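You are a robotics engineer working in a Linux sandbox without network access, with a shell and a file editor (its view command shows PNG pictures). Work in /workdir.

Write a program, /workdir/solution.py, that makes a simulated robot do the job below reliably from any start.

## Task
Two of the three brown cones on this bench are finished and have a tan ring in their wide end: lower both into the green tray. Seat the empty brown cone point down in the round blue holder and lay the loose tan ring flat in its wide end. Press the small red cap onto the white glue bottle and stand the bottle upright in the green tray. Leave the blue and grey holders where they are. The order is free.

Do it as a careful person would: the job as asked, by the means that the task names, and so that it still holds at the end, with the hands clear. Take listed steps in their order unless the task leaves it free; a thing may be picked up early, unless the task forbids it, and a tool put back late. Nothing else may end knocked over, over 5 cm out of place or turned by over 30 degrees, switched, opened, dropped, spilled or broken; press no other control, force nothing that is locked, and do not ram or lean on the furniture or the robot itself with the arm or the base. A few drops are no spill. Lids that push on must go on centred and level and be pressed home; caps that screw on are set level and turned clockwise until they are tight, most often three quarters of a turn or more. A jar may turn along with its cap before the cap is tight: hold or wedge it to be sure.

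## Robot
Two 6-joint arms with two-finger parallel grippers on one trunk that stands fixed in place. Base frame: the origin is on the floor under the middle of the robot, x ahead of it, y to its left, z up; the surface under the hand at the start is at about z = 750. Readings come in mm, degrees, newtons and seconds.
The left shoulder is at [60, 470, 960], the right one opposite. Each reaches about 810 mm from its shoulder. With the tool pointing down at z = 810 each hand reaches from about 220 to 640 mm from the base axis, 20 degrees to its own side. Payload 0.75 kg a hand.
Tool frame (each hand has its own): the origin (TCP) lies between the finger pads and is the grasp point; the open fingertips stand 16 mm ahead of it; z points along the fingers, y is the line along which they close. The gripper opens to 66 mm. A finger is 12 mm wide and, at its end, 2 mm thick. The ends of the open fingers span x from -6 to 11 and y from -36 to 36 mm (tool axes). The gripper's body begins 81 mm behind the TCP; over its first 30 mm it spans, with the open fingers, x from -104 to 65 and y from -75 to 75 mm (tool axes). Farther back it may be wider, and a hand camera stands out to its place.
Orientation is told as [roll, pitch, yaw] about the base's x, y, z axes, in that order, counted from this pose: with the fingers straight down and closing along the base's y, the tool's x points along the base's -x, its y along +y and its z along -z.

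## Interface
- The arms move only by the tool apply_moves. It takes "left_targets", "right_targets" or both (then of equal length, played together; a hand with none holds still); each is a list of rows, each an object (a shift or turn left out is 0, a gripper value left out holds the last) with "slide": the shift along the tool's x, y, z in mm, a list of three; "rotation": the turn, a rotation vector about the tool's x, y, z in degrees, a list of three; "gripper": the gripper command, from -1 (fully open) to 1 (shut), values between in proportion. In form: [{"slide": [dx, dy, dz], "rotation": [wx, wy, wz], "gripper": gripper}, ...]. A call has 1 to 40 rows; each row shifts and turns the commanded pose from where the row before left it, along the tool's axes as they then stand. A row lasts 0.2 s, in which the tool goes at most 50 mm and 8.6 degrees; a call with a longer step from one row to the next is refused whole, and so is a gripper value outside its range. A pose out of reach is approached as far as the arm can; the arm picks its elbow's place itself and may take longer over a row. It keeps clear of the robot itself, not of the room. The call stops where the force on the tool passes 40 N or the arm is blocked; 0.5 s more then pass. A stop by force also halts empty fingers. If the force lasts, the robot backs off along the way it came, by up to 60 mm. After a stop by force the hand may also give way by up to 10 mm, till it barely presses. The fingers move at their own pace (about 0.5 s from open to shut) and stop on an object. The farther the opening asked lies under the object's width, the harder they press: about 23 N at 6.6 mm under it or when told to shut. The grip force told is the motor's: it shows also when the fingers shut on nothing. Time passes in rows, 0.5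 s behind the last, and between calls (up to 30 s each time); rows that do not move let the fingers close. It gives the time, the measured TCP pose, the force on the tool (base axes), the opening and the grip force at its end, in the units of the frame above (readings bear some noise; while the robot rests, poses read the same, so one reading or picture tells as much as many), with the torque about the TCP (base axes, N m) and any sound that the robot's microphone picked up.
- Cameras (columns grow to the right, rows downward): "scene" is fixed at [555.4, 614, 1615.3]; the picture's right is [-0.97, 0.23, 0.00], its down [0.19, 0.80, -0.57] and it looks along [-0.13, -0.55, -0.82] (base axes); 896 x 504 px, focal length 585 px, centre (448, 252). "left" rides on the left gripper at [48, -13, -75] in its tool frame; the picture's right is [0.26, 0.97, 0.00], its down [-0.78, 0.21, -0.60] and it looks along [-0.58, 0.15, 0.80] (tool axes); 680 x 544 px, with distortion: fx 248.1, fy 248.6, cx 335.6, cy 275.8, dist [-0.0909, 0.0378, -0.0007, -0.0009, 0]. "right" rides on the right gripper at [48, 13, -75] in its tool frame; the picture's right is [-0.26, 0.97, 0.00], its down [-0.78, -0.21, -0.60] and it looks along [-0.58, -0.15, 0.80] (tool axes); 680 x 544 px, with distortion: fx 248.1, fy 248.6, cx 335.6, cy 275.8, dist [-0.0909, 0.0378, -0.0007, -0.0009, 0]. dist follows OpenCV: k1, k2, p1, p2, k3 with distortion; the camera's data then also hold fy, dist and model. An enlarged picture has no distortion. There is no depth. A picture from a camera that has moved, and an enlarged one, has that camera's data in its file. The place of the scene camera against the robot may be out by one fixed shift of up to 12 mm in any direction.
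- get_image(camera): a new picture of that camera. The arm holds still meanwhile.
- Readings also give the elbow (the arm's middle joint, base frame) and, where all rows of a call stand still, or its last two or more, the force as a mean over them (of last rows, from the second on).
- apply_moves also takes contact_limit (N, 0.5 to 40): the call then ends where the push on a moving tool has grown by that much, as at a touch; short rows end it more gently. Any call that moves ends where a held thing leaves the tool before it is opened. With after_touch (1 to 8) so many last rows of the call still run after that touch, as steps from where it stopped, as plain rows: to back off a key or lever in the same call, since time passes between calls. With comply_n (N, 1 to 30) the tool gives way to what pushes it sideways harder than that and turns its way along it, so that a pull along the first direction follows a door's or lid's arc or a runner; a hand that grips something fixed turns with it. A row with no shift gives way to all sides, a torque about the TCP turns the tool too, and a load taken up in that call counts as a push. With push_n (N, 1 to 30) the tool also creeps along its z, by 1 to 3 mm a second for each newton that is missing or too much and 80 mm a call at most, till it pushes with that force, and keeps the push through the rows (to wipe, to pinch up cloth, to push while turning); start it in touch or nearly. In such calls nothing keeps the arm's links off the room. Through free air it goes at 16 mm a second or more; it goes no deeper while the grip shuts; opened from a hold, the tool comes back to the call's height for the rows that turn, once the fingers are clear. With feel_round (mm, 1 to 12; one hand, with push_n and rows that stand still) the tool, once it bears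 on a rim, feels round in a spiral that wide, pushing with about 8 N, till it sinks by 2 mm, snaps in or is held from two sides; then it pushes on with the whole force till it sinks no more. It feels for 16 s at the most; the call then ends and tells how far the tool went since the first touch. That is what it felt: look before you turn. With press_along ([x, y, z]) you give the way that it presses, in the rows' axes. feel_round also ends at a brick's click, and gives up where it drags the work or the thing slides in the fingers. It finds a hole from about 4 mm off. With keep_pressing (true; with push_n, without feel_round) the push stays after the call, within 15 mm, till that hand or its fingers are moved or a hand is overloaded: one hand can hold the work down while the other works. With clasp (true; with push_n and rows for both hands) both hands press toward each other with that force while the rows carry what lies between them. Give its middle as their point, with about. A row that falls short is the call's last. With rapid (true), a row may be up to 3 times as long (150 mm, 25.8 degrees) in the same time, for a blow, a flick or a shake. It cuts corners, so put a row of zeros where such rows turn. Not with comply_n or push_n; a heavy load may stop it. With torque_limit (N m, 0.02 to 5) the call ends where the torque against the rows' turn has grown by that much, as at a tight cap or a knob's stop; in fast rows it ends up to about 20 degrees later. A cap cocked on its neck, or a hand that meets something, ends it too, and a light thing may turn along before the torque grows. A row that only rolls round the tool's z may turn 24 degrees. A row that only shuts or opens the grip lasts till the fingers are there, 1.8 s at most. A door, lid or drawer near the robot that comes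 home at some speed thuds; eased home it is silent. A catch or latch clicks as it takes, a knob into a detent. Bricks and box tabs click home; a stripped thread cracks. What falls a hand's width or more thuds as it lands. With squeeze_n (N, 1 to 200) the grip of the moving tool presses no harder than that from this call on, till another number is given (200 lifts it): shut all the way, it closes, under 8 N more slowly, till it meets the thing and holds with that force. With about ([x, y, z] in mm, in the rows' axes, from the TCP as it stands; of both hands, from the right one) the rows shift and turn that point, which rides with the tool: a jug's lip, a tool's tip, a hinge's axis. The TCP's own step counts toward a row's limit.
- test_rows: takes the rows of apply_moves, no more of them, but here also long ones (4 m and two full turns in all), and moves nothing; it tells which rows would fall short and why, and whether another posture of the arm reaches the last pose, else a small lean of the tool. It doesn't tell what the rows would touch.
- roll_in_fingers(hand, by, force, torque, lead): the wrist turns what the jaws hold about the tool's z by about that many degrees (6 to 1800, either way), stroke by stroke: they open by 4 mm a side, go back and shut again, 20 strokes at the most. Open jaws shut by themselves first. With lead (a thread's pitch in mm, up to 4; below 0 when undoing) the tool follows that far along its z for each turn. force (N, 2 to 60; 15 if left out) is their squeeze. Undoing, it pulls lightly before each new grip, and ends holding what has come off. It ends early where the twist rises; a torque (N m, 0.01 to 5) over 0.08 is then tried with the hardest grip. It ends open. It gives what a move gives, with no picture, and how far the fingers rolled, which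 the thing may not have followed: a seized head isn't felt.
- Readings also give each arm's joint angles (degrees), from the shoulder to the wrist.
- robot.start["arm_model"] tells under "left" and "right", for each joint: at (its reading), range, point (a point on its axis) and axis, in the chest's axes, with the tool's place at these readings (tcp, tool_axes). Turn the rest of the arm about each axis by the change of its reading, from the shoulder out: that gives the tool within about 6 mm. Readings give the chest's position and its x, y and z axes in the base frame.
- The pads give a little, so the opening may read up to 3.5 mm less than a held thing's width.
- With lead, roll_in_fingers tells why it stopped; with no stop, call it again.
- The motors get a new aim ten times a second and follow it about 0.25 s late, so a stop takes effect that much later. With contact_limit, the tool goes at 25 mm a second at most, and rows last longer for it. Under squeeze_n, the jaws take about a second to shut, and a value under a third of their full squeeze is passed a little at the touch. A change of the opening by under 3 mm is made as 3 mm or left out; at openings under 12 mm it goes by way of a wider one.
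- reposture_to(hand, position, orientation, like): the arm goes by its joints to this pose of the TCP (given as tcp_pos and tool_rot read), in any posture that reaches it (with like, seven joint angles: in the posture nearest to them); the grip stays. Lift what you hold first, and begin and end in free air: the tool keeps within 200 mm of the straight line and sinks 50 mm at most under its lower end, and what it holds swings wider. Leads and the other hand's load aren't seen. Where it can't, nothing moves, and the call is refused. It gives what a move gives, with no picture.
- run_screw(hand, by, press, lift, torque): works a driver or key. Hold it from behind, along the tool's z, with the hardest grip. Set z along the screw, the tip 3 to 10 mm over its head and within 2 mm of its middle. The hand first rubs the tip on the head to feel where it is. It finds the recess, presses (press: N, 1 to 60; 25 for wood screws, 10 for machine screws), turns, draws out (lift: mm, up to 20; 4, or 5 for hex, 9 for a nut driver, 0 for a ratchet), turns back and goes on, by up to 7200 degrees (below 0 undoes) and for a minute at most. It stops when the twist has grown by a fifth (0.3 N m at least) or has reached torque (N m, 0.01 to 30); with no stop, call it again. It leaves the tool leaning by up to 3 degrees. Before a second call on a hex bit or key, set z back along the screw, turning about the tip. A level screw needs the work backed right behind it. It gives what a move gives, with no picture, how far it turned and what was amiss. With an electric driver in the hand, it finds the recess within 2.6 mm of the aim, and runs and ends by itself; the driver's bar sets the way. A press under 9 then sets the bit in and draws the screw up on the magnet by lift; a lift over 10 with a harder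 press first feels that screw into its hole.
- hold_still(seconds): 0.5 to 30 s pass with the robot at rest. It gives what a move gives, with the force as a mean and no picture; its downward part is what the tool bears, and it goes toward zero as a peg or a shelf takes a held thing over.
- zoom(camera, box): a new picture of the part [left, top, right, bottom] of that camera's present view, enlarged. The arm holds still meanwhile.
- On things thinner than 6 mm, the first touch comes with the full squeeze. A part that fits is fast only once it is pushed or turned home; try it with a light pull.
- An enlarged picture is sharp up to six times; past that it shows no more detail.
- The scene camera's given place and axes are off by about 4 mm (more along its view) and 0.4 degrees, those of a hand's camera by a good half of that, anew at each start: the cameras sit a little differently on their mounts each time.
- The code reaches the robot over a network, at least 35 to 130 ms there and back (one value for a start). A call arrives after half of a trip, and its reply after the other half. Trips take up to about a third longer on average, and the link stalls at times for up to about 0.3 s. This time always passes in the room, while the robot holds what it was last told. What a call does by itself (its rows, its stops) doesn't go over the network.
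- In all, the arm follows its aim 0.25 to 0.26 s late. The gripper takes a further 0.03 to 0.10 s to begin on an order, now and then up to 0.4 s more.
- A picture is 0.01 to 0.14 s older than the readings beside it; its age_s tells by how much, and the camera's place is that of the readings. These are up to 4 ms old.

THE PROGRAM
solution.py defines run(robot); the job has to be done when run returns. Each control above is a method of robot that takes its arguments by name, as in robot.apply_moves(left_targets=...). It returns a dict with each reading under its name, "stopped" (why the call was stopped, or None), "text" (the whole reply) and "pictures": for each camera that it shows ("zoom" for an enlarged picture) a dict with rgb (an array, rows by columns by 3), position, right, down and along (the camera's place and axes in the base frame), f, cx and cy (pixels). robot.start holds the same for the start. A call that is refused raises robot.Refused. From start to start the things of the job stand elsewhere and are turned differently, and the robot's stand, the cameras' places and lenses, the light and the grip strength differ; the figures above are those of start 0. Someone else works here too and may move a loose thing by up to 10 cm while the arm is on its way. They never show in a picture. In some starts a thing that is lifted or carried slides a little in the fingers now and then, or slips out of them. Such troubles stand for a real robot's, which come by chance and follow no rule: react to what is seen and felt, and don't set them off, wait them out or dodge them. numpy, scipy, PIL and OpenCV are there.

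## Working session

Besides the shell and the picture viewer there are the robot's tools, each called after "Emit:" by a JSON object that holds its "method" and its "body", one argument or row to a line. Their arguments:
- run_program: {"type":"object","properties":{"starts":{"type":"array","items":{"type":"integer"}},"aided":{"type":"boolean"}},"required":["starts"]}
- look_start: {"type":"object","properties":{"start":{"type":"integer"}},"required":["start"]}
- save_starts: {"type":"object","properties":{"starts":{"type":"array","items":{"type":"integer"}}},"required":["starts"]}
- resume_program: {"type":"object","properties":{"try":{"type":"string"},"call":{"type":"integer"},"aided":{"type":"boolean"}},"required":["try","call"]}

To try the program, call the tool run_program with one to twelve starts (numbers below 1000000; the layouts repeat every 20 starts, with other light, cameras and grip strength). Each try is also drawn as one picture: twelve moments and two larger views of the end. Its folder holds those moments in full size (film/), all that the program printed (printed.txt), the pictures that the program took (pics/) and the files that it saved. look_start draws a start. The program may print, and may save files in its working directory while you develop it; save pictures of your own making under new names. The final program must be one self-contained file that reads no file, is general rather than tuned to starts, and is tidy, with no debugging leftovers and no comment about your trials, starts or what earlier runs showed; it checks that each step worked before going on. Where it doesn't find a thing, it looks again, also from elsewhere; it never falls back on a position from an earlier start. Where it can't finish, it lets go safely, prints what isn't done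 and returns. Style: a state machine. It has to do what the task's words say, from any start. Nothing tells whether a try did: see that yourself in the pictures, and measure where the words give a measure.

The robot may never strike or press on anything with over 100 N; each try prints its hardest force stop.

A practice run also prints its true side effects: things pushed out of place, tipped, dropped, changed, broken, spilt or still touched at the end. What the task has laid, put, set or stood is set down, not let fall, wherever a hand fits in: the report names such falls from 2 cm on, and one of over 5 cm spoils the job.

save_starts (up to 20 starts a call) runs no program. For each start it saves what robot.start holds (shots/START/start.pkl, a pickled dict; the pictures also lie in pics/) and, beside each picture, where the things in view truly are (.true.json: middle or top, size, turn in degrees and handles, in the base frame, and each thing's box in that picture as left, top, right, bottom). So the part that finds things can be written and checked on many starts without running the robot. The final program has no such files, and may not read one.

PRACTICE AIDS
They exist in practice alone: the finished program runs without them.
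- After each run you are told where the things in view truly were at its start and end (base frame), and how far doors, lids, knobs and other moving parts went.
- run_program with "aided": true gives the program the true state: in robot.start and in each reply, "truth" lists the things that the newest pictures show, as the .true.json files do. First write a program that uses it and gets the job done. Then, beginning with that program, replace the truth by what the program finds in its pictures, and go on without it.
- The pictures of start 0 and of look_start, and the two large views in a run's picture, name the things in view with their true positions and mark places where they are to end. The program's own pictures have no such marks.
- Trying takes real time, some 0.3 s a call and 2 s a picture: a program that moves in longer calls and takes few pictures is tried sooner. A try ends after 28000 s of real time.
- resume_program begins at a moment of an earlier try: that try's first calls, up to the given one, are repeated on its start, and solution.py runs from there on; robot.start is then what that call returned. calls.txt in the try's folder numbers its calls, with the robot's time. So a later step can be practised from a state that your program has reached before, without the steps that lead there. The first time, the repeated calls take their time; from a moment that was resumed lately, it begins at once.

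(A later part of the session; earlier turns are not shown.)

Emit:
{"method": "run_program", "body": {
  "starts": [4,5,6,7,8,9,11,12],
  "aided": true
}}

```text
start 4: the program crashed; ended at 16 s after 7 calls; force stops 0; side effects: none; picture: runs/011_start4/film.png
truly, at the start (base frame, mm): finished cone middle [405.0, -87.0, 804.0], turned -90.0 degrees; green packing tray middle [649.0, -215.0, 775.0], turned 178.0 degrees; finished cone middle [450.0, -427.0, 804.0], turned -90.0 degrees; brown cone middle [568.0, 49.0, 799.0], turned -82.0 degrees; blue cone holder top [405.0, -87.0, 755.0], turned -90.0 degrees; tan ring middle [421.0, 118.0, 758.0], turned -143.0 degrees; glue bottle middle [400.0, -315.0, 804.0], turned -90.0 degrees; green packing tray top [649.0, -215.0, 754.0], turned 178.0 degrees; cone holder middle [405.0, -87.0, 776.0], turned -90.0 degrees; glue bottle cap middle [400.0, -180.0, 767.0], turned -90.0 degrees
truly, at the end (base frame, mm): finished cone middle [405.0, -87.0, 804.0], turned -90.0 degrees; green packing tray middle [649.0, -215.0, 775.0], turned 178.0 degrees; finished cone middle [450.0, -427.0, 804.0], turned -90.0 degrees; brown cone middle [568.0, 49.0, 799.0], turned -82.0 degrees; blue cone holder top [405.0, -87.0, 755.0], turned -90.0 degrees; tan ring middle [421.0, 118.0, 758.0], turned -143.0 degrees; glue bottle middle [400.0, -315.0, 804.0], turned -90.0 degrees; green packing tray top [649.0, -215.0, 754.0], turned 178.0 degrees; cone holder middle [405.0, -87.0, 776.0], turned -90.0 degrees; glue bottle cap middle [400.0, -180.0, 767.0], turned -90.0 degrees; cone holder middle [450.0, -427.0, 776.0], turned -90.0 degrees
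Traceback (most recent call last):
  File "solution.py", line 1900, in run
    job=Job(_Rob(robot)); _LAST['job']=job; job.run()
                                            ~~~~~~~^^
  File "solution.py", line 1494, in run
    state = state()
  File "solution.py", line 1891, in g
    try: r=f(self)
           ~^^^^^^
  File "solution.py", line 1627, in survey
    self.world.find(view, name)
    ~~~~~~~~~~~~~~~^^^^^^^^^^^^
  File "solution.py", line 1850, in _fd
    t0=time.time(); r=_find(w,view,name,near); t=w.things.get(name)
                      ~~~~~^^^^^^^^^^^^^^^^^^
  File "solution.py", line 1190, in find
    for trial, handicap in self.candidates(view, thing, near) if to_beat < 1 else ():
                           ^^^^^^^^^^^^^^^^^^^^^^^^^^^^^^^^^^^^^^^^^^^^^^^^^^^^^^^^^
  File "solution.py", line 1179, in candidates
    for rests, handicap in ((kind.usual, 0.0), (kind.fallen * disturbed, 0.05)):
                                                ~~~~~~~~~~~~^~~~~~~~~~~
TypeError: can't multiply sequence by non-int of type 'numpy.bool'

start 5: the program crashed; ended at 18 s after 7 calls; force stops 0; side effects: none; picture: runs/011_start5/film.png
truly, at the start (base frame, mm): finished cone middle [405.0, 17.0, 804.0], turned -90.0 degrees; green packing tray middle [629.0, -96.0, 775.0], turned 91.0 degrees; finished cone middle [450.0, -323.0, 804.0], turned -90.0 degrees; brown cone middle [634.0, 114.0, 799.0], turned -46.0 degrees; blue cone holder top [405.0, 17.0, 755.0], turned -90.0 degrees; tan ring middle [444.0, 261.0, 758.0], turned 122.0 degrees; glue bottle middle [422.0, -131.0, 804.0], turned 122.0 degrees; green packing tray top [629.0, -96.0, 754.0], turned 91.0 degrees; cone holder middle [405.0, 17.0, 776.0], turned -90.0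 degrees; glue bottle cap middle [400.0, -180.0, 767.0], turned -90.0 degrees; cone holder middle [450.0, -323.0, 776.0], turned -90.0 degrees
truly, at the end (base frame, mm): finished cone middle [405.0, 17.0, 804.0], turned -90.0 degrees; green packing tray middle [629.0, -96.0, 775.0], turned 91.0 degrees; finished cone middle [450.0, -323.0, 804.0], turned -90.0 degrees; brown cone middle [634.0, 114.0, 799.0], turned -46.0 degrees; blue cone holder top [405.0, 17.0, 755.0], turned -90.0 degrees; tan ring middle [444.0, 261.0, 758.0], turned 122.0 degrees; glue bottle middle [422.0, -131.0, 804.0], turned 122.0 degrees; green packing tray top [629.0, -96.0, 754.0], turned 91.0 degrees; cone holder middle [405.0, 17.0, 776.0], turned -90.0 degrees; glue bottle cap middle [400.0, -180.0, 767.0], turned -90.0 degrees; cone holder middle [450.0, -323.0, 776.0], turned -90.0 degrees
Traceback (most recent call last):
  File "solution.py", line 1900, in run
    job=Job(_Rob(robot)); _LAST['job']=job; job.run()
                                            ~~~~~~~^^
  File "solution.py", line 1494, in run
    state = state()
  File "solution.py", line 1891, in g
    try: r=f(self)
           ~^^^^^^
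  File "solution.py", line 1627, in survey
    self.world.find(view, name)
    ~~~~~~~~~~~~~~~^^^^^^^^^^^^
  File "solution.py", line 1850, in _fd
    t0=time.time(); r=_find(w,view,name,near); t=w.things.get(name)
                      ~~~~~^^^^^^^^^^^^^^^^^^
  File "solution.py", line 1190, in find
    for trial, handicap in self.candidates(view, thing, near) if to_beat < 1 else ():
                           ^^^^^^^^^^^^^^^^^^^^^^^^^^^^^^^^^^^^^^^^^^^^^^^^^^^^^^^^^
  File "solution.py", line 1179, in candidates
    for rests, handicap in ((kind.usual, 0.0), (kind.fallen * disturbed, 0.05)):
                                                ~~~~~~~~~~~~^~~~~~~~~~~
TypeError: can't multiply sequence by non-int of type 'numpy.bool'

start 6: the program crashed; ended at 17 s after 7 calls; force stops 0; side effects: none; picture: runs/011_start6/film.png
truly, at the start (base frame, mm): finished cone middle [405.0, 82.0, 804.0], turned -90.0 degrees; green packing tray middle [620.0, -53.0, 775.0], turned 93.0 degrees; finished cone middle [450.0, -258.0, 804.0], turned -90.0 degrees; brown cone middle [623.0, 177.0, 799.0], turned -112.0 degrees; blue cone holder top [405.0, 82.0, 755.0], turned -90.0 degrees; tan ring middle [422.0, 302.0, 758.0], turned 133.0 degrees; glue bottle middle [384.0, -118.0, 804.0], turned -94.0 degrees; green packing tray top [620.0, -53.0, 754.0], turned 93.0 degrees; cone holder middle [405.0, 82.0, 776.0], turned -90.0 degrees; glue bottle cap middle [400.0, -180.0, 767.0], turned -90.0 degrees; cone holder middle [450.0, -258.0, 776.0], turned -90.0 degrees
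truly, at the end (base frame, mm): finished cone middle [405.0, 82.0, 804.0], turned -90.0 degrees; green packing tray middle [620.0, -53.0, 775.0], turned 93.0 degrees; finished cone middle [450.0, -258.0, 804.0], turned -90.0 degrees; brown cone middle [623.0, 177.0, 799.0], turned -112.0 degrees; blue cone holder top [405.0, 82.0, 755.0], turned -90.0 degrees; tan ring middle [422.0, 302.0, 758.0], turned 133.0 degrees; glue bottle middle [384.0, -118.0, 804.0], turned -94.0 degrees; green packing tray top [620.0, -53.0, 754.0], turned 93.0 degrees; cone holder middle [405.0, 82.0, 776.0], turned -90.0 degrees; glue bottle cap middle [400.0, -180.0, 767.0], turned -90.0 degrees; cone holder middle [450.0, -258.0, 776.0], turned -90.0 degrees
Traceback (most recent call last):
  File "solution.py", line 1900, in run
    job=Job(_Rob(robot)); _LAST['job']=job; job.run()
                                            ~~~~~~~^^
  File "solution.py", line 1494, in run
    state = state()
  File "solution.py", line 1891, in g
    try: r=f(self)
           ~^^^^^^
  File "solution.py", line 1627, in survey
    self.world.find(view, name)
    ~~~~~~~~~~~~~~~^^^^^^^^^^^^
  File "solution.py", line 1850, in _fd
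    t0=time.time(); r=_find(w,view,name,near); t=w.things.get(name)
                      ~~~~~^^^^^^^^^^^^^^^^^^
  File "solution.py", line 1190, in find
    for trial, handicap in self.candidates(view, thing, near) if to_beat < 1 else ():
                           ^^^^^^^^^^^^^^^^^^^^^^^^^^^^^^^^^^^^^^^^^^^^^^^^^^^^^^^^^
  File "solution.py", line 1179, in candidates
    for rests, handicap in ((kind.usual, 0.0), (kind.fallen * disturbed, 0.05)):
                                                ~~~~~~~~~~~~^~~~~~~~~~~
TypeError: can't multiply sequence by non-int of type 'numpy.bool'

start 7: the program crashed; ended at 18 s after 7 calls; force stops 0; side effects: none; picture: runs/011_start7/film.png
truly, at the start (base frame, mm): finished cone middle [405.0, 23.0, 804.0], turned -90.0 degrees; green packing tray middle [620.0, -127.0, 775.0], turned -90.0 degrees; finished cone middle [450.0, -317.0, 804.0], turned -90.0 degrees; brown cone middle [598.0, 111.0, 799.0], turned 98.0 degrees; blue cone holder top [405.0, 23.0, 755.0], turned -90.0 degrees; tan ring middle [481.0, 235.0, 758.0], turned -14.0 degrees; glue bottle middle [424.0, -154.0, 804.0], turned -108.0 degrees; green packing tray top [620.0, -127.0, 754.0], turned -90.0 degrees; glue bottle cap middle [400.0, -80.0, 767.0], turned -90.0 degrees; cone holder middle [450.0, -317.0, 776.0], turned -90.0 degrees; cone holder middle [405.0, 23.0, 776.0], turned -90.0 degrees
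truly, at the end (base frame, mm): finished cone middle [405.0, 23.0, 804.0], turned -90.0 degrees; green packing tray middle [620.0, -127.0, 775.0], turned -90.0 degrees; finished cone middle [450.0, -317.0, 804.0], turned -90.0 degrees; brown cone middle [598.0, 111.0, 799.0], turned 98.0 degrees; blue cone holder top [405.0, 23.0, 755.0], turned -90.0 degrees; tan ring middle [481.0, 235.0, 758.0], turned -14.0 degrees; glue bottle middle [424.0, -154.0, 804.0], turned -108.0 degrees; green packing tray top [620.0, -127.0, 754.0], turned -90.0 degrees; cone holder middle [405.0, 23.0, 776.0], turned -90.0 degrees; glue bottle cap middle [400.0, -80.0, 767.0], turned -90.0 degrees; cone holder middle [450.0, -317.0, 776.0], turned -90.0 degrees
Traceback (most recent call last):
  File "solution.py", line 1900, in run
    job=Job(_Rob(robot)); _LAST['job']=job; job.run()
                                            ~~~~~~~^^
  File "solution.py", line 1494, in run
    state = state()
  File "solution.py", line 1891, in g
    try: r=f(self)
           ~^^^^^^
  File "solution.py", line 1627, in survey
    self.world.find(view, name)
    ~~~~~~~~~~~~~~~^^^^^^^^^^^^
  File "solution.py", line 1850, in _fd
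    t0=time.time(); r=_find(w,view,name,near); t=w.things.get(name)
                      ~~~~~^^^^^^^^^^^^^^^^^^
  File "solution.py", line 1190, in find
    for trial, handicap in self.candidates(view, thing, near) if to_beat < 1 else ():
                           ^^^^^^^^^^^^^^^^^^^^^^^^^^^^^^^^^^^^^^^^^^^^^^^^^^^^^^^^^
  File "solution.py", line 1179, in candidates
    for rests, handicap in ((kind.usual, 0.0), (kind.fallen * disturbed, 0.05)):
                                                ~~~~~~~~~~~~^~~~~~~~~~~
TypeError: can't multiply sequence by non-int of type 'numpy.bool'

start 8: the program crashed; ended at 18 s after 7 calls; force stops 0; side effects: none; picture: runs/011_start8/film.png
truly, at the start (base frame, mm): finished cone middle [405.0, 85.0, 804.0], turned -90.0 degrees; green packing tray middle [620.0, -65.0, 775.0], turned -90.0 degrees; finished cone middle [450.0, -255.0, 804.0], turned -90.0 degrees; brown cone middle [620.0, 152.0, 799.0], turned 131.0 degrees; blue cone holder top [405.0, 85.0, 755.0], turned -90.0 degrees; tan ring middle [496.0, 321.0, 758.0], turned 116.0 degrees; glue bottle middle [392.0, -78.0, 804.0], turned -3.0 degrees; green packing tray top [620.0, -65.0, 754.0], turned -90.0 degrees; cone holder middle [405.0, 85.0, 776.0], turned -90.0 degrees; cone holder middle [450.0, -255.0, 776.0], turned -90.0 degrees; glue bottle cap middle [400.0, 20.0, 767.0], turned -90.0 degrees
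truly, at the end (base frame, mm): finished cone middle [405.0, 85.0, 804.0], turned -90.0 degrees; green packing tray middle [620.0, -65.0, 775.0], turned -90.0 degrees; finished cone middle [450.0, -255.0, 804.0], turned -90.0 degrees; brown cone middle [620.0, 152.0, 799.0], turned 131.0 degrees; blue cone holder top [405.0, 85.0, 755.0], turned -90.0 degrees; tan ring middle [496.0, 321.0, 758.0], turned 116.0 degrees; glue bottle middle [392.0, -78.0, 804.0], turned -3.0 degrees; green packing tray top [620.0, -65.0, 754.0], turned -90.0 degrees; cone holder middle [405.0, 85.0, 776.0], turned -90.0 degrees; glue bottle cap middle [400.0, 20.0, 767.0], turned -90.0 degrees; cone holder middle [450.0, -255.0, 776.0], turned -90.0 degrees
Traceback (most recent call last):
  File "solution.py", line 1900, in run
    job=Job(_Rob(robot)); _LAST['job']=job; job.run()
                                            ~~~~~~~^^
  File "solution.py", line 1494, in run
    state = state()
  File "solution.py", line 1891, in g
    try: r=f(self)
           ~^^^^^^
  File "solution.py", line 1627, in survey
    self.world.find(view, name)
    ~~~~~~~~~~~~~~~^^^^^^^^^^^^
  File "solution.py", line 1850, in _fd
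    t0=time.time(); r=_find(w,view,name,near); t=w.things.get(name)
                      ~~~~~^^^^^^^^^^^^^^^^^^
  File "solution.py", line 1190, in find
    for trial, handicap in self.candidates(view, thing, near) if to_beat < 1 else ():
                           ^^^^^^^^^^^^^^^^^^^^^^^^^^^^^^^^^^^^^^^^^^^^^^^^^^^^^^^^^
  File "solution.py", line 1179, in candidates
    for rests, handicap in ((kind.usual, 0.0), (kind.fallen * disturbed, 0.05)):
                                                ~~~~~~~~~~~~^~~~~~~~~~~
TypeError: can't multiply sequence by non-int of type 'numpy.bool'

start 9: the program crashed; ended at 17 s after 7 calls; force stops 0; side effects: none; picture: runs/011_start9/film.png
truly, at the start (base frame, mm): finished cone middle [405.0, 58.0, 804.0], turned -90.0 degrees; green packing tray middle [620.0, -92.0, 775.0], turned -90.0 degrees; finished cone middle [450.0, -282.0, 804.0], turned -90.0 degrees; brown cone middle [634.0, 95.0, 799.0], turned 172.0 degrees; blue cone holder top [405.0, 58.0, 755.0], turned -90.0 degrees; tan ring middle [515.0, 237.0, 758.0], turned 153.0 degrees; glue bottle middle [377.0, -29.0, 804.0], turned 74.0 degrees; green packing tray top [620.0, -92.0, 754.0], turned -90.0 degrees; cone holder middle [450.0, -282.0, 776.0], turned -90.0 degrees; glue bottle cap middle [400.0, -130.0, 767.0], turned -90.0 degrees; cone holder middle [405.0, 58.0, 776.0], turned -90.0 degrees; marker pen middle [700.0, -342.0, 759.0], turned -90.0 degrees
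truly, at the end (base frame, mm): finished cone middle [405.0, 58.0, 804.0], turned -90.0 degrees; green packing tray middle [620.0, -92.0, 775.0], turned -90.0 degrees; finished cone middle [450.0, -282.0, 804.0], turned -90.0 degrees; brown cone middle [634.0, 95.0, 799.0], turned 172.0 degrees; blue cone holder top [405.0, 58.0, 755.0], turned -90.0 degrees; tan ring middle [515.0, 237.0, 758.0], turned 153.0 degrees; glue bottle middle [377.0, -29.0, 804.0], turned 74.0 degrees; green packing tray top [620.0, -92.0, 754.0], turned -90.0 degrees; cone holder middle [405.0, 58.0, 776.0], turned -90.0 degrees; glue bottle cap middle [400.0, -130.0, 767.0], turned -90.0 degrees; cone holder middle [450.0, -282.0, 776.0], turned -90.0 degrees
Traceback (most recent call last):
  File "solution.py", line 1900, in run
    job=Job(_Rob(robot)); _LAST['job']=job; job.run()
                                            ~~~~~~~^^
  File "solution.py", line 1494, in run
    state = state()
  File "solution.py", line 1891, in g
    try: r=f(self)
           ~^^^^^^
  File "solution.py", line 1627, in survey
    self.world.find(view, name)
    ~~~~~~~~~~~~~~~^^^^^^^^^^^^
  File "solution.py", line 1850, in _fd
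    t0=time.time(); r=_find(w,view,name,near); t=w.things.get(name)
                      ~~~~~^^^^^^^^^^^^^^^^^^
  File "solution.py", line 1190, in find
    for trial, handicap in self.candidates(view, thing, near) if to_beat < 1 else ():
                           ^^^^^^^^^^^^^^^^^^^^^^^^^^^^^^^^^^^^^^^^^^^^^^^^^^^^^^^^^
  File "solution.py", line 1179, in candidates
    for rests, handicap in ((kind.usual, 0.0), (kind.fallen * disturbed, 0.05)):
                                                ~~~~~~~~~~~~^~~~~~~~~~~
TypeError: can't multiply sequence by non-int of type 'numpy.bool'

start 11: the program crashed; ended at 15 s after 7 calls; force stops 0; side effects: none; picture: runs/011_start11/film.png
truly, at the start (base frame, mm): finished cone middle [355.0, 147.0, 804.0], turned -90.0 degrees; green packing tray middle [570.0, -3.0, 775.0], turned -90.0 degrees; finished cone middle [400.0, -193.0, 804.0], turned -90.0 degrees; brown cone middle [543.0, 250.0, 799.0], turned -45.0 degrees; blue cone holder top [355.0, 147.0, 755.0], turned -90.0 degrees; tan ring middle [460.0, 373.0, 758.0], turned -15.0 degrees; glue bottle middle [329.0, -59.0, 804.0], turned -147.0 degrees; green packing tray top [570.0, -3.0, 754.0], turned -90.0 degrees; cone holder middle [355.0, 147.0, 776.0], turned -90.0 degrees; glue bottle cap middle [350.0, 70.0, 767.0], turned -90.0 degrees; cone holder middle [400.0, -193.0, 776.0], turned -90.0 degrees; marker pen middle [650.0, -253.0, 759.0], turned -90.0 degrees
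truly, at the end (base frame, mm): finished cone middle [355.0, 147.0, 804.0], turned -90.0 degrees; green packing tray middle [570.0, -3.0, 775.0], turned -90.0 degrees; finished cone middle [400.0, -193.0, 804.0], turned -90.0 degrees; brown cone middle [543.0, 250.0, 799.0], turned -45.0 degrees; blue cone holder top [355.0, 147.0, 755.0], turned -90.0 degrees; tan ring middle [460.0, 373.0, 758.0], turned -15.0 degrees; glue bottle middle [329.0, -59.0, 804.0], turned -147.0 degrees; green packing tray top [570.0, -3.0, 754.0], turned -90.0 degrees; cone holder middle [355.0, 147.0, 776.0], turned -90.0 degrees; glue bottle cap middle [350.0, 70.0, 767.0], turned -90.0 degrees; cone holder middle [400.0, -193.0, 776.0], turned -90.0 degrees
Traceback (most recent call last):
  File "solution.py", line 1900, in run
    job=Job(_Rob(robot)); _LAST['job']=job; job.run()
                                            ~~~~~~~^^
  File "solution.py", line 1494, in run
    state = state()
  File "solution.py", line 1891, in g
    try: r=f(self)
           ~^^^^^^
  File "solution.py", line 1627, in survey
    self.world.find(view, name)
    ~~~~~~~~~~~~~~~^^^^^^^^^^^^
  File "solution.py", line 1850, in _fd
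    t0=time.time(); r=_find(w,view,name,near); t=w.things.get(name)
                      ~~~~~^^^^^^^^^^^^^^^^^^
  File "solution.py", line 1190, in find
    for trial, handicap in self.candidates(view, thing, near) if to_beat < 1 else ():
                           ^^^^^^^^^^^^^^^^^^^^^^^^^^^^^^^^^^^^^^^^^^^^^^^^^^^^^^^^^
  File "solution.py", line 1179, in candidates
    for rests, handicap in ((kind.usual, 0.0), (kind.fallen * disturbed, 0.05)):
                                                ~~~~~~~~~~~~^~~~~~~~~~~
TypeError: can't multiply sequence by non-int of type 'numpy.bool'

start 12: the program crashed; ended at 16 s after 7 calls; force stops 0; side effects: none; picture: runs/011_start12/film.png
truly, at the start (base frame, mm): finished cone middle [355.0, 168.0, 804.0], turned -90.0 degrees; green packing tray middle [570.0, 18.0, 775.0], turned -90.0 degrees; finished cone middle [400.0, -172.0, 804.0], turned -90.0 degrees; brown cone middle [635.0, 237.0, 799.0], turned 94.0 degrees; blue cone holder top [355.0, 168.0, 755.0], turned -90.0 degrees; tan ring middle [349.0, 270.0, 758.0], turned 103.0 degrees; glue bottle middle [341.0, -2.0, 804.0], turned -112.0 degrees; green packing tray top [570.0, 18.0, 754.0], turned -90.0 degrees; cone holder middle [400.0, -172.0, 776.0], turned -90.0 degrees; glue bottle cap middle [350.0, 70.0, 767.0], turned -90.0 degrees; cone holder middle [355.0, 168.0, 776.0], turned -90.0 degrees
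truly, at the end (base frame, mm): finished cone middle [355.0, 168.0, 804.0], turned -90.0 degrees; green packing tray middle [570.0, 18.0, 775.0], turned -90.0 degrees; finished cone middle [400.0, -172.0, 804.0], turned -90.0 degrees; brown cone middle [635.0, 237.0, 799.0], turned 94.0 degrees; blue cone holder top [355.0, 168.0, 755.0], turned -90.0 degrees; tan ring middle [349.0, 270.0, 758.0], turned 103.0 degrees; glue bottle middle [341.0, -2.0, 804.0], turned -112.0 degrees; green packing tray top [570.0, 18.0, 754.0], turned -90.0 degrees; cone holder middle [355.0, 168.0, 776.0], turned -90.0 degrees; glue bottle cap middle [350.0, 70.0, 767.0], turned -90.0 degrees; cone holder middle [400.0, -172.0, 776.0], turned -90.0 degrees
Traceback (most recent call last):
  File "solution.py", line 1900, in run
    job=Job(_Rob(robot)); _LAST['job']=job; job.run()
                                            ~~~~~~~^^
  File "solution.py", line 1494, in run
    state = state()
  File "solution.py", line 1891, in g
    try: r=f(self)
           ~^^^^^^
  File "solution.py", line 1627, in survey
    self.world.find(view, name)
    ~~~~~~~~~~~~~~~^^^^^^^^^^^^
  File "solution.py", line 1850, in _fd
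    t0=time.time(); r=_find(w,view,name,near); t=w.things.get(name)
                      ~~~~~^^^^^^^^^^^^^^^^^^
  File "solution.py", line 1190, in find
    for trial, handicap in self.candidates(view, thing, near) if to_beat < 1 else ():
                           ^^^^^^^^^^^^^^^^^^^^^^^^^^^^^^^^^^^^^^^^^^^^^^^^^^^^^^^^^
  File "solution.py", line 1179, in candidates
    for rests, handicap in ((kind.usual, 0.0), (kind.fallen * disturbed, 0.05)):
                                                ~~~~~~~~~~~~^~~~~~~~~~~
TypeError: can't multiply sequence by non-int of type 'numpy.bool'
```

```bash
cd /workdir && grep -n "fallen" src/*.py && wc -l src/*.py && ls
```

```text
src/c_vision.py:4:# of each colour, and how far outside it the likeness has fallen to a half.
src/e_world.py:34:    def __init__(self, shape, usual, fallen, sure, grips=(), opening=FULLY_OPEN, widths=(0, 0), standoff=0, lift=0):
src/e_world.py:35:        self.shape, self.usual, self.fallen, self.sure = shape, usual, fallen, sure
src/e_world.py:135:            rest = max(KINDS[thing.name].fallen, key=lambda rest: rest[:3, 2] @ T[:3, 2])
src/e_world.py:196:        for rests, handicap in ((kind.usual, 0.0), (kind.fallen * disturbed, 0.05)):
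  110 src/a_geometry.py
  239 src/b_shapes.py
  382 src/c_vision.py
  250 src/d_arm.py
  241 src/e_world.py
  233 src/f_plan.py
  340 src/g_job.py
 1795 total
C1.pkl
C2.pkl
D1.pkl
E.pkl
a1.py
a2.py
am.py
base.py
build.py
c1.py
c2.py
c3.py
c4.py
calib.py
d1.py
d2.py
d3.py
d4.py
d5.py
d6.py
d7.py
dev_log.py
dev_survey.py
dims.py
ed.py
f1.py
f2.py
f3.py
f4.py
f5.py
f6.py
lg.py
lib.py
mon.txt
mont.py
old
p1.py
p2.py
p3.py
pics
rp.py
runs
shots
solution.py
src
start0
t8.py
t9.py
tab.py
tab2.py
watchdog.txt
```

```bash
cd /workdir && cat src/e_world.py
```

```text
# ---------------------------------------------------------------- what is on the bench

BENCH_LOW, BENCH_HIGH = np.array([280.0, -560.0]), np.array([800.0, 560.0])
SCENE_SLACK = np.array([8.0, 8.0, 8.0, 0.4, 0.4, 0.4])
RESTING_SLACK = np.array([8.0, 8.0, 0.3, 0.3, 0.3, 10.0])
GRIP_SLACK = np.array([1.5, 0.6, 1.5, 2.0, 3.0, 2.0])
CREEP_SLACK = np.array([2.0, 0.2, 2.0, 0.7, 3.0, 0.7])
SLIDE_SLACK = np.array([6.0, 0.5, 6.0, 3.0, 12.0, 3.0])
STRAY = 150.0
CONE_SEAT = 4.0
RING_SEAT = 83.0
CAP_SEAT = 79.0
PERCHES = {"ring": ("empty cone", RING_SEAT, [2.0, 2.0, 3.0, 6.0, 6.0, 6.0]),
           "cap": ("bottle", CAP_SEAT, [0.5, 0.5, 1.5, 1.0, 1.0, 1.0])}
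CONE_SLOPE = 18.5
FINGER_TIP = np.array([4.0, 0.0, 16.3])


def resting(shape, R, turns):
    """The shape lying on the level with these axes, its middle over the origin, at each turn."""
    T = pose(-R @ shape.centre, R)
    return list(pose(R=rot_z(np.array(turns))) @ shifted(T, -apply(T, shape.points)[:, 2].min() * UP))


def grips(headings, dips, height, depth, cost=0.0):
    """Tool poses in a thing's frame, with the fingertips that deep past its axis at that height."""
    axes = [aim(heading, dip) for heading in headings for dip in dips]
    return [(pose(height * UP - R @ (FINGER_TIP - depth * UP), R), cost) for R in axes]


class Kind:
    """How a kind of thing rests, as it should and after a fall, and how it is taken."""

    def __init__(self, shape, usual, fallen, sure, grips=(), opening=FULLY_OPEN, widths=(0, 0), standoff=0, lift=0):
        self.shape, self.usual, self.fallen, self.sure = shape, usual, fallen, sure
        self.grips, self.grip_costs = np.array([g[0] for g in grips]), np.array([g[1] for g in grips])
        self.opening, self.widths, self.standoff, self.lift = opening, widths, standoff, lift


ALL_ROUND, SIXTH = range(0, 360, 15), range(0, 60, 20)
UPRIGHT, OVER = np.eye(3), rot_x(180)
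CONES = Kind(
    CONE, resting(CONE, UPRIGHT, SIXTH),
    resting(CONE, rot_y(90 - CONE_SLOPE) @ rot_z(-30), ALL_ROUND) + resting(CONE, OVER, SIXTH), 0.55,
    sum((grips(range(0, 360, 60), (dip,), height, 0, cost)
         for dip, height, cost in ((14, 58, 1.0), (20, 58, 0.0), (28, 57, 0.5), (35, 56, 3.0))), [])
    + grips(range(30, 360, 60), (-15, 0, 15, 25, 40, 140, 155, 165, 180, 195), 55, 10, 12.0),
    widths=(34, 63), standoff=75, lift=60)
KINDS = {
    "tray": Kind(TRAY, resting(TRAY, UPRIGHT, range(0, 180, 10)), [], 0.4),
    "blue holder": Kind(BLUE_HOLDER, [np.eye(4)], [], 0.5),
    "grey holder": Kind(GREY_HOLDER, [np.eye(4)], [], 0.5),
    "first cone": CONES,
    "second cone": CONES,
    "empty cone": CONES,
    "ring": Kind(
        RING, resting(RING, UPRIGHT, SIXTH), resting(RING, OVER, SIXTH), 0.6,
        sum((grips(range(0, 360, 60), (dip,), 14.7, 5, abs(dip - 90) / 10) for dip in range(50, 131, 10)), []),
        widths=(52, 62), standoff=55, lift=40),
    "cap": Kind(
        CAP, [np.eye(4)], resting(CAP, rot_y(92.4), ALL_ROUND), 0.72,
        sum((grips(ALL_ROUND, (dip,), 23, 8, abs(dip - 80) / 15) for dip in (50, 60, 70, 80, 90, 105)), [])
        + grips(ALL_ROUND, (30, 45, 135, 150), 20, 2.5, 8.0),
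        opening=36, widths=(5, 15), standoff=60, lift=40),
    "bottle": Kind(
        BOTTLE, resting(BOTTLE, UPRIGHT, range(0, 180, 45)), resting(BOTTLE, rot_x(90), ALL_ROUND), 0.45,
        sum((grips(ALL_ROUND, (dip,), 67.5, 4, abs(dip - 60) / 15) for dip in (30, 45, 60, 75, 90, 140)), []),
        opening=42, widths=(9, 24), standoff=75, lift=40),
}


class World:
    """The things found so far, and the cameras that keep them up to date."""

    def __init__(self, robot):
        self.robot, self.belief, self.things, self.sounds = robot, Belief(), {}, []
        self.arms = {side: Arm(robot, side, self.belief, self.sounds) for side in ("left", "right")}
        self.scene = Body(camera_pose(robot.start["pictures"]["scene"]))
        self.belief.restart(self.scene, SCENE_SLACK)
        self.white = {name: bench_colour(picture["rgb"]) for name, picture in robot.start["pictures"].items()}
        self.viewpoints = set()
        self.overview = self.view("scene", robot.start["pictures"]["scene"])

    def view(self, name, picture=None):
        picture = picture or self.robot.get_image(camera=name)["pictures"][name]
        own = self.arms.get(name)
        camera = own.camera if own else self.scene
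        blinds = [part for arm in self.arms.values()
                  for part in (arm.blades() + arm.behind_blades() if arm is own else arm.whole())]
        viewpoint = next((p for p in self.viewpoints if np.linalg.norm(p - camera.position) < 80), tuple(camera.position))
        self.viewpoints.add(viewpoint)
        return View(picture, camera, self.white[name], blinds, viewpoint)

    def zoom(self, point, span):
        """The scene camera's view of about span mm around the point."""
        whole = self.overview
        size = whole.size * np.clip(span / whole.pixel(point) / whole.size[1], 1 / 6, 1)
        corner = np.clip(whole.project(point)[0] - size / 2, 0, whole.size - size)
        frame = np.r_[corner, corner + size].astype(int).tolist()
        return self.view("scene", self.robot.zoom(camera="scene", box=frame)["pictures"]["zoom"])

    def snapped(self):
        """Whether the cap was heard to snap on and has not popped off since."""
        return self.sounds[-1:] == ["snap"]

    def in_tray(self, thing):
        tray = self.things.get("tray", thing)
        return tray is not thing and (np.abs(apply(inverse(tray.T), thing.middle)[:2]) < TRAY_FLOOR[:2]).all()

    def holder_of(self, thing):
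        """The holder that the thing stands in, if any."""
        holders = [t for t in self.things.values() if t.shape in (BLUE_HOLDER, GREY_HOLDER)]
        if thing.shape is CONE and tilt(thing.T) < 30:
            return next((t for t in holders if np.linalg.norm((t.position - thing.middle)[:2]) < 20), None)
        return None

    def riders(self, thing):
        return [t for t in self.things.values() if t.carrier is thing]

    def put(self, thing, slack=RESTING_SLACK):
        """Enters the thing as resting on the bench, in the tray or in a holder."""
        holder = self.holder_of(thing)
        level = BENCH_Z + (CONE_SEAT if holder else TRAY_FLOOR[2] * self.in_tray(thing))
        thing.ride(None)
        thing.local = shifted(thing.T, (level - apply(thing.T, thing.shape.points)[:, 2].min()) * UP)
        self.things[thing.name] = thing
        self.belief.restart(thing, np.maximum(slack, [0, 0, 1, 1.5, 1.5, 0]) if holder else slack)

    def settle(self, thing):
        """Enters a thing that was let go as having come to rest in the nearest way."""
        T, middle = thing.T, thing.middle
        if tilt(T) < 30:
            rest = pose(R=rot_z(bearing(T[:3, 0])))
        else:
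            rest = max(KINDS[thing.name].fallen, key=lambda rest: rest[:3, 2] @ T[:3, 2])
        thing.carrier, thing.local = None, shifted(rest, middle - apply(rest, thing.centre))
        self.put(thing)

    def perch(self, thing, local=None):
        """Enters the ring as lying in its cone, or the cap as sitting on the bottle."""
        host, height, slack = PERCHES[thing.name]
        thing.carrier, thing.local = self.things[host], pose(height * UP) if local is None else local
        self.things[thing.name] = thing
        self.belief.restart(thing, slack)

    def apart_from(self, thing):
        return [t for t in self.things.values() if thing not in (t, t.carrier)]

    def follow_slide(self, view, thing):
        """Finds the held thing anew if looser fits, lower in the fingers, show that it has slid."""
        others, riders = self.apart_from(thing), self.riders(thing)
        down = -thing.carrier.T[2, :3] * [1, 0, 1]
        starts = [(0, CREEP_SLACK)] + [(drop, SLIDE_SLACK) for drop in (0, 10, 20, 30)]
        still, *slid = (try_out(view, Thing(thing.name, thing.shape, shifted(thing.local, drop * down), thing.carrier),
                                slack, others, riders, True) for drop, slack in starts)
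        best = max(slid, key=merit)
        if merit(best) > max(merit(still) + 0.12, 0.35):
            thing.local = best.local
        self.belief.loosen(thing, CREEP_SLACK)

    def update(self, view):
        """Corrects everything by the view, leaving out what is not where it was thought to be."""
        for thing in self.things.values():
            thing.seen = thing.quality = 0.0
        things = [t for t in self.things.values() if view.covers(t)]
        arm = view.camera.carrier
        fingers = [b for b in view.blinds if b.name == "finger" and b.carrier is arm and not arm.held]
        for _ in range(3):
            fit = Fit(self.belief, view, things + fingers, self.things.values())
            fit.search()
            fit.search()
            fit.refine()
            if not any(astray(t) for t in things):
                fit.keep()
                break
            fit.undo()
            things = [t for t in things if not astray(t)]
        for thing in self.things.values():
            if merit(thing) > 0.3:
                thing.witnesses[view.viewpoint] = max(merit(thing), thing.witnesses.get(view.viewpoint, 0))
            elif astray(thing) and thing.seen > 0.5 and (arm or view.viewpoint in thing.witnesses):
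                thing.witnesses = {"against": -0.45}

    def candidates(self, view, thing, near):
        """Poses of the thing that fit the view, the likelier kinds first, each with a handicap."""
        kind, others = KINDS[thing.name], self.apart_from(thing)
        low, high = BENCH_LOW, BENCH_HIGH
        if near is not None:
            low, high = np.maximum(low, near[:2] - STRAY), np.minimum(high, near[:2] + STRAY)
        disturbed = thing.name in self.things and thing.trust <= 0
        host, height, slack = PERCHES.get(thing.name, (None, 0, 0))
        if thing.handled and host in self.things and tilt(self.things[host].T) < 10:
            trial = Thing(thing.name, thing.shape, pose(height * UP), self.things[host])
            yield try_out(view, trial, slack, others, search=True), -0.1
        riders = [t for t in self.riders(thing) if t.shape is CAP and self.snapped()]
        for rests, handicap in ((kind.usual, 0.0), (kind.fallen * disturbed, 0.05)):
            for trial in detect(view, thing, riders, others, rests, low, high) if rests else ():
                yield trial, handicap

    def find(self, view, name, near=None):
        """Looks for the thing in the view and adopts a find that clearly beats what was known."""
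        if name == "cap" and self.snapped():
            return False
        kind = KINDS[name]
        thing = self.things.get(name) or Thing(name, kind.shape, np.eye(4))
        best, to_beat = None, max(kind.sure, (merit(thing) if thing.seen > 0.4 else thing.trust) + 0.15)
        for trial, handicap in self.candidates(view, thing, near) if to_beat < 1 else ():
            if merit(trial) - handicap > to_beat and trial.seen > 0.35:
                best, to_beat = trial, merit(trial) - handicap
            if to_beat > 0.93:
                break
        if best is None:
            return False
        thing.local, thing.carrier, thing.witnesses = best.local, best.carrier, {view.viewpoint: merit(best)}
        if best.carrier:
            self.perch(thing, best.local)
        else:
            self.put(thing)
        fit = Fit(self.belief, view, [thing], self.things.values())
        fit.refine()
        fit.keep()
        return True

    def look(self, view, wanted=None):
        """Takes the view in. Returns the things that have turned up elsewhere in it."""
        arm = view.camera.carrier
        if arm and arm.held:
            self.follow_slide(view, arm.held)
        self.update(view)
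        suspect = [t for t in self.things.values() if t.carrier is None and t.seen > 0.4 and t.shape is not TRAY
                   and (t.trust < 0 or t is wanted and t.quality < 0.6)]
        return [t for t in suspect if self.find(view, t.name, t.middle)]

    def tan_in_mouth(self, view, cone):
        """How much tan the cone shows in its wide end; NaN if the view cannot tell."""
        points = apply(cone.T, np.vstack([loop(radius, 88) for radius in (17, 21, 25)]))
        uv, inside = view.project(points)
        inside &= ~view.hidden(points, [t for t in self.things.values() if t.carrier is not cone] + view.blinds)
        return float(sample(view.likeness("tan"), uv[inside]).mean()) if inside.mean() > 0.3 else np.nan
```

```bash
cd /workdir && cat src/g_job.py
```

```text
# ---------------------------------------------------------------- the job

STEPS = {"first cone": "tray", "second cone": "tray", "cap": "bottle", "bottle": "tray",
         "empty cone": "blue holder", "ring": "empty cone"}
UNDONE = {
    "first cone": "a finished cone is not in the tray",
    "second cone": "a finished cone is not in the tray",
    "cap": "the cap is not pressed onto the bottle",
    "bottle": "the bottle does not stand in the tray",
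    "empty cone": "the empty cone is not seated in the blue holder",
    "ring": "the ring does not lie flat in its cone",
}
MOST_ATTEMPTS = 7
MOST_TROUBLES = 25
MOST_LOOKOUTS = 14
SEARCH_GRID = box((420, 640), (0, -200, 200, -400, 400), (BENCH_Z,))
COMFORTABLE = 16.0
CAP_FORCE = 27.0


class Job:
    """The state machine. Each state is a method that returns the next one."""

    def __init__(self, robot):
        self.world = World(robot)
        self.things = self.world.things
        self.attempts, self.troubles = collections.Counter(), 0
        self.arm = self.thing = self.host = self.pick = self.place = self.origin = self.way_out = None
        self.hopeless, self.calibrated, self.reviewed = set(), False, False

    def run(self):
        state = self.survey
        while state:
            try:
                state = state()
            except Trouble as trouble:
                print(f"{state.__name__}: {trouble}")
                self.troubles += 1
                state = self.recover if self.troubles < MOST_TROUBLES else self.give_up
        undone = [UNDONE[name] for name in STEPS if not self.done(name)]
        print("Not done: " + "; ".join(undone) if undone else "The job is done.")

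    # -------- what is known

    def known(self, name):
        return name in self.things and self.things[name].trust > 0

    def done(self, name):
        if not (self.known(name) and STEPS[name] in self.things):
            return False
        thing, host = self.things[name], self.things[STEPS[name]]
        if name == "ring":
            return thing.carrier is host and tilt(thing.local) < 8
        if name == "cap":
            return thing.carrier is host and self.world.snapped()
        if name == "empty cone":
            return thing.carrier is None and self.world.holder_of(thing) is host
        return thing.carrier is None and self.world.in_tray(thing) and (thing.shape is CONE or tilt(thing.T) < 10)

    def ready(self, name):
        """Whether the step can be begun as things stand."""
        if self.done(name) or not (self.known(name) and self.known(STEPS[name])):
            return False
        host = self.things[STEPS[name]]
        if name == "empty cone":
            return all(self.world.holder_of(t) is not host for t in self.things.values())
        if name == "ring":
            return self.done("empty cone")
        return name != "cap" or tilt(host.T) < 10

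    def doubtful(self):
        return [name for name in KINDS if name not in self.hopeless
                and (name not in self.things or self.things[name].trust < 1)]

    def sort_cones(self, view):
        """Swaps the names of two cones if the empty one shows a ring and another shows none."""
        cones = [t for t in self.things.values() if t.shape is CONE and t.seen > 0.3 and not astray(t)]
        tan = {t: self.world.tan_in_mouth(view, t) for t in cones}
        filled = next((t for t in cones if t.name == "empty cone" and tan[t] > 0.3 and not self.world.riders(t)), None)
        empty = next((t for t in cones if t.name != "empty cone" and tan[t] < 0.12), None)
        if filled and empty:
            filled.name, empty.name = empty.name, filled.name
            self.things.update({filled.name: filled, empty.name: empty})
        first, second = (self.things.get(name) for name in ("first cone", "second cone"))
        if first and second and self.world.holder_of(second) is self.things.get("blue holder", second):
            first.name, second.name = second.name, first.name
            self.things.update({first.name: first, second.name: second})

    def overlook(self, point, arms):
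        arm, q = lookout(point, arms)
        go(self.world, arm, q)
        return self.world.view(arm.side)

    def views(self):
        """Views of the bench, for as long as something is missing: ever closer and from elsewhere."""
        world = self.world
        yield world.view("scene")
        if not self.calibrated:
            for arm in world.arms.values():
                points = [t.position for t in self.things.values() if t.shape is CONE] or [np.r_[450, 0, BENCH_Z]]
                with contextlib.suppress(OutOfReach):
                    yield self.overlook(min(points, key=lambda p: np.linalg.norm(p - arm.shoulder)), [arm])
            self.calibrated = True
        visited = []
        while self.doubtful() and len(visited) < MOST_LOOKOUTS:
            points = [self.things[name].middle for name in self.doubtful() if name in self.things]
            focus = points[0] if points else SEARCH_GRID[0]
            points += sorted(SEARCH_GRID, key=lambda p: np.linalg.norm(p - focus))
            points = [p for p in points if all(np.linalg.norm((p - v)[:2]) > 60 for v in visited)]
            if not points:
                break
            visited.append(np.r_[points[0][:2], BENCH_Z])
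            yield world.zoom(visited[-1], 330)
            if self.doubtful():
                with contextlib.suppress(OutOfReach):
                    yield self.overlook(visited[-1], world.arms.values())

    def sight(self, wanted):
        """Looks through the working hand's camera and makes sure that nothing has moved."""
        world = self.world
        moved = world.look(world.view(self.arm.side), wanted)
        if not moved and wanted.trust <= 0:
            moved = world.look(world.zoom(wanted.middle, 330), wanted)
        if moved:
            raise Trouble(f"the {moved[0].name} has moved")
        if wanted.trust <= 0:
            raise Trouble(f"the {wanted.name} is gone")

    def holding(self):
        narrowest, widest = KINDS[self.thing.name].widths
        return narrowest < self.arm.opening < widest

    def check_hold(self):
        if not self.holding():
            raise Trouble(f"the fingers do not hold the {self.thing.name}")

    def over_place(self, height):
        """The tool pose that holds the thing this high over its place."""
        return shifted(self.host.T @ self.place.pose, height * UP) @ inverse(self.thing.local)

    def sight_place(self):
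        """Looks at the place and at the held thing, which must not have slid far since the plan."""
        planned = self.over_place(0)
        self.check_hold()
        self.sight(self.host)
        if (np.linalg.norm(difference(self.over_place(0), planned).reshape(2, 3), axis=1) > (12, 8)).any():
            raise Trouble(f"the {self.thing.name} has slid in the fingers")

    def let_go(self):
        arm, kind = self.arm, KINDS[self.thing.name]
        arm.grip(kind.opening)
        self.world.settle(self.thing)
        arm.held = None
        for thing in [self.thing] + self.world.riders(self.thing):
            thing.witnesses = {"hand": 0.6}
        self.way_out = backed(arm.T, kind.standoff)

    # -------- states

    def survey(self):
        for arm in self.world.arms.values():
            park(self.world, arm)
        for view in self.views():
            doubtful = self.doubtful()
            self.world.look(view)
            for name in KINDS:
                if name in doubtful + self.doubtful():
                    self.world.find(view, name)
            self.sort_cones(view)
        self.hopeless.update(self.doubtful())
        return self.choose

    def choose(self):
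        """Takes the first step that can be done in comfort, else the least awkward one."""
        options = []
        for name, host in STEPS.items():
            if self.ready(name) and self.attempts[name] < MOST_ATTEMPTS:
                way = plan_transfer(self.world, self.things[name], self.things[host])
                if way:
                    cost = way.cost + (100 if name == "bottle" and not self.done("cap") else 0)
                    options.append((cost, name, way))
                    if cost < COMFORTABLE:
                        break
        if not options:
            return self.finish if self.reviewed else self.review
        _, name, self.pick = min(options)
        self.arm, self.thing, self.host = self.pick.arm, self.things[name], self.things[STEPS[name]]
        self.attempts[name] += 1
        self.hopeless.discard(name)
        self.reviewed = False
        return self.approach

    def approach(self):
        arm, thing, grip, kind = self.arm, self.thing, self.pick.pose, KINDS[self.thing.name]
        arm.grip(kind.opening)
        go(self.world, arm, self.pick.q)
        self.sight(thing)
        self.way_out = backed(thing.T @ grip, kind.standoff)
        if arm.miss(self.way_out) > 4:
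            arm.move(self.way_out)
        arm.move(backed(thing.T @ grip, 0.45 * kind.standoff), 12, 2.0)
        self.sight(thing)
        arm.move(thing.T @ grip, 10, 1.5)
        self.sight(thing)
        if arm.miss(thing.T @ grip) > 2:
            arm.move(thing.T @ grip, 10, 1.5)
        return self.grip

    def grip(self):
        arm, thing = self.arm, self.thing
        arm.grip(0)
        self.check_hold()
        holder = self.world.holder_of(thing)
        if holder:
            holder.local = pose(holder.position, rot_z(bearing(thing.T[:3, 0])))
        self.origin, thing.handled = thing.T, True
        thing.ride(arm)
        arm.held, self.way_out = thing, None
        across = apply(thing.local, apply(inverse(thing.local), FINGER_TIP)[2] * UP)[1]
        thing.local = shifted(thing.local, [0, -across, 0])
        self.world.belief.restart(thing, GRIP_SLACK)
        arm.move(shifted(arm.T, KINDS[thing.name].lift * UP), 12)
        return self.carry

    def carry(self):
        self.check_hold()
        self.sight(self.host)
        self.place = next(places(self.world, self.arm, self.thing, self.host, inverse(self.thing.local)), None)
        if self.place is None:
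            return self.put_back
        travel(self.world, self.arm, self.place.q)
        return self.lower

    def lower(self):
        arm, hover = self.arm, hover_height(self.thing, self.host)
        self.sight_place()
        self.way_out = self.over_place(hover)
        arm.move(self.way_out, 12, 3.0)
        if self.host.shape is TRAY:
            arm.move(self.over_place(15), 12)
            self.sight_place()
            arm.move(self.over_place(0), 8, 2.0)
            return self.release
        for _ in range(3):
            arm.move(self.over_place(hover - 17), 8, 1.0)
            self.sight_place()
            if arm.miss(self.over_place(hover - 17)) < 1.5:
                break
        if self.thing.shape is CAP:
            return self.press
        arm.move(self.over_place(0), 8, 1.0)
        return self.release

    def press(self):
        arm = self.arm
        arm.move(self.over_place(4), 6, 1.5)
        seated = shifted(arm.T, apply(self.host.T, CAP_SEAT * UP) - self.thing.position)
        arm.press(seated, CAP_FORCE, self.world.snapped)
        return self.release

    def release(self):
        thing = self.thing
        self.check_hold()
        self.let_go()
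        if thing.name in PERCHES:
            self.world.perch(thing)
        return self.check

    def check(self):
        world = self.world
        self.arm.move(self.way_out, 10)
        self.way_out = None
        world.look(world.view(self.arm.side), self.thing)
        if self.doubtful():
            world.look(world.zoom(self.thing.middle, 330))
        return self.survey if self.doubtful() else self.choose

    def review(self):
        """Looks the work over once more from close by."""
        self.hopeless.clear()
        for name in ("tray", "blue holder"):
            if self.known(name):
                with contextlib.suppress(OutOfReach):
                    self.world.look(self.overlook(self.things[name].position, self.world.arms.values()))
        self.reviewed = True
        return self.survey

    def put_back(self):
        """Sets the held thing down where it was taken."""
        arm, T = self.arm, self.origin @ inverse(self.thing.local)
        above = shifted(T, KINDS[self.thing.name].lift * UP)
        travel(self.world, arm, arm.nearest(above, self.pick.q))
        arm.move(above, 12, 2.0)
        arm.move(T, 8, 2.0)
        self.let_go()
        return self.check

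    def recover(self):
        arm, way_out, self.way_out = self.arm, self.way_out, None
        if arm is None:
            return self.survey
        if arm.held:
            arm.grip(0)
        if arm.held and not self.holding():
            self.let_go()
            self.way_out = None
            for thing in [self.thing] + self.world.riders(self.thing):
                thing.witnesses = {}
        if not arm.held:
            arm.grip(KINDS[self.thing.name].opening)
        if way_out is not None:
            arm.move(way_out, 12)
        if arm.held:
            self.attempts[self.thing.name] += 1
            go_on = self.attempts[self.thing.name] < MOST_ATTEMPTS and self.known(self.host.name)
            return self.carry if go_on else self.put_back
        return self.survey

    def give_up(self):
        """Leaves the hands empty and as clear as they will go."""
        if self.arm and self.arm.held:
            with contextlib.suppress(Trouble):
                self.put_back()
            with contextlib.suppress(Trouble):
                if self.arm.held:
                    self.let_go()
                self.arm.move(self.way_out, 10)
        return self.finish

    def finish(self):
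        for arm in self.world.arms.values():
            with contextlib.suppress(Trouble):
                park(self.world, arm)
        return None


def run(robot):
    Job(robot).run()
```

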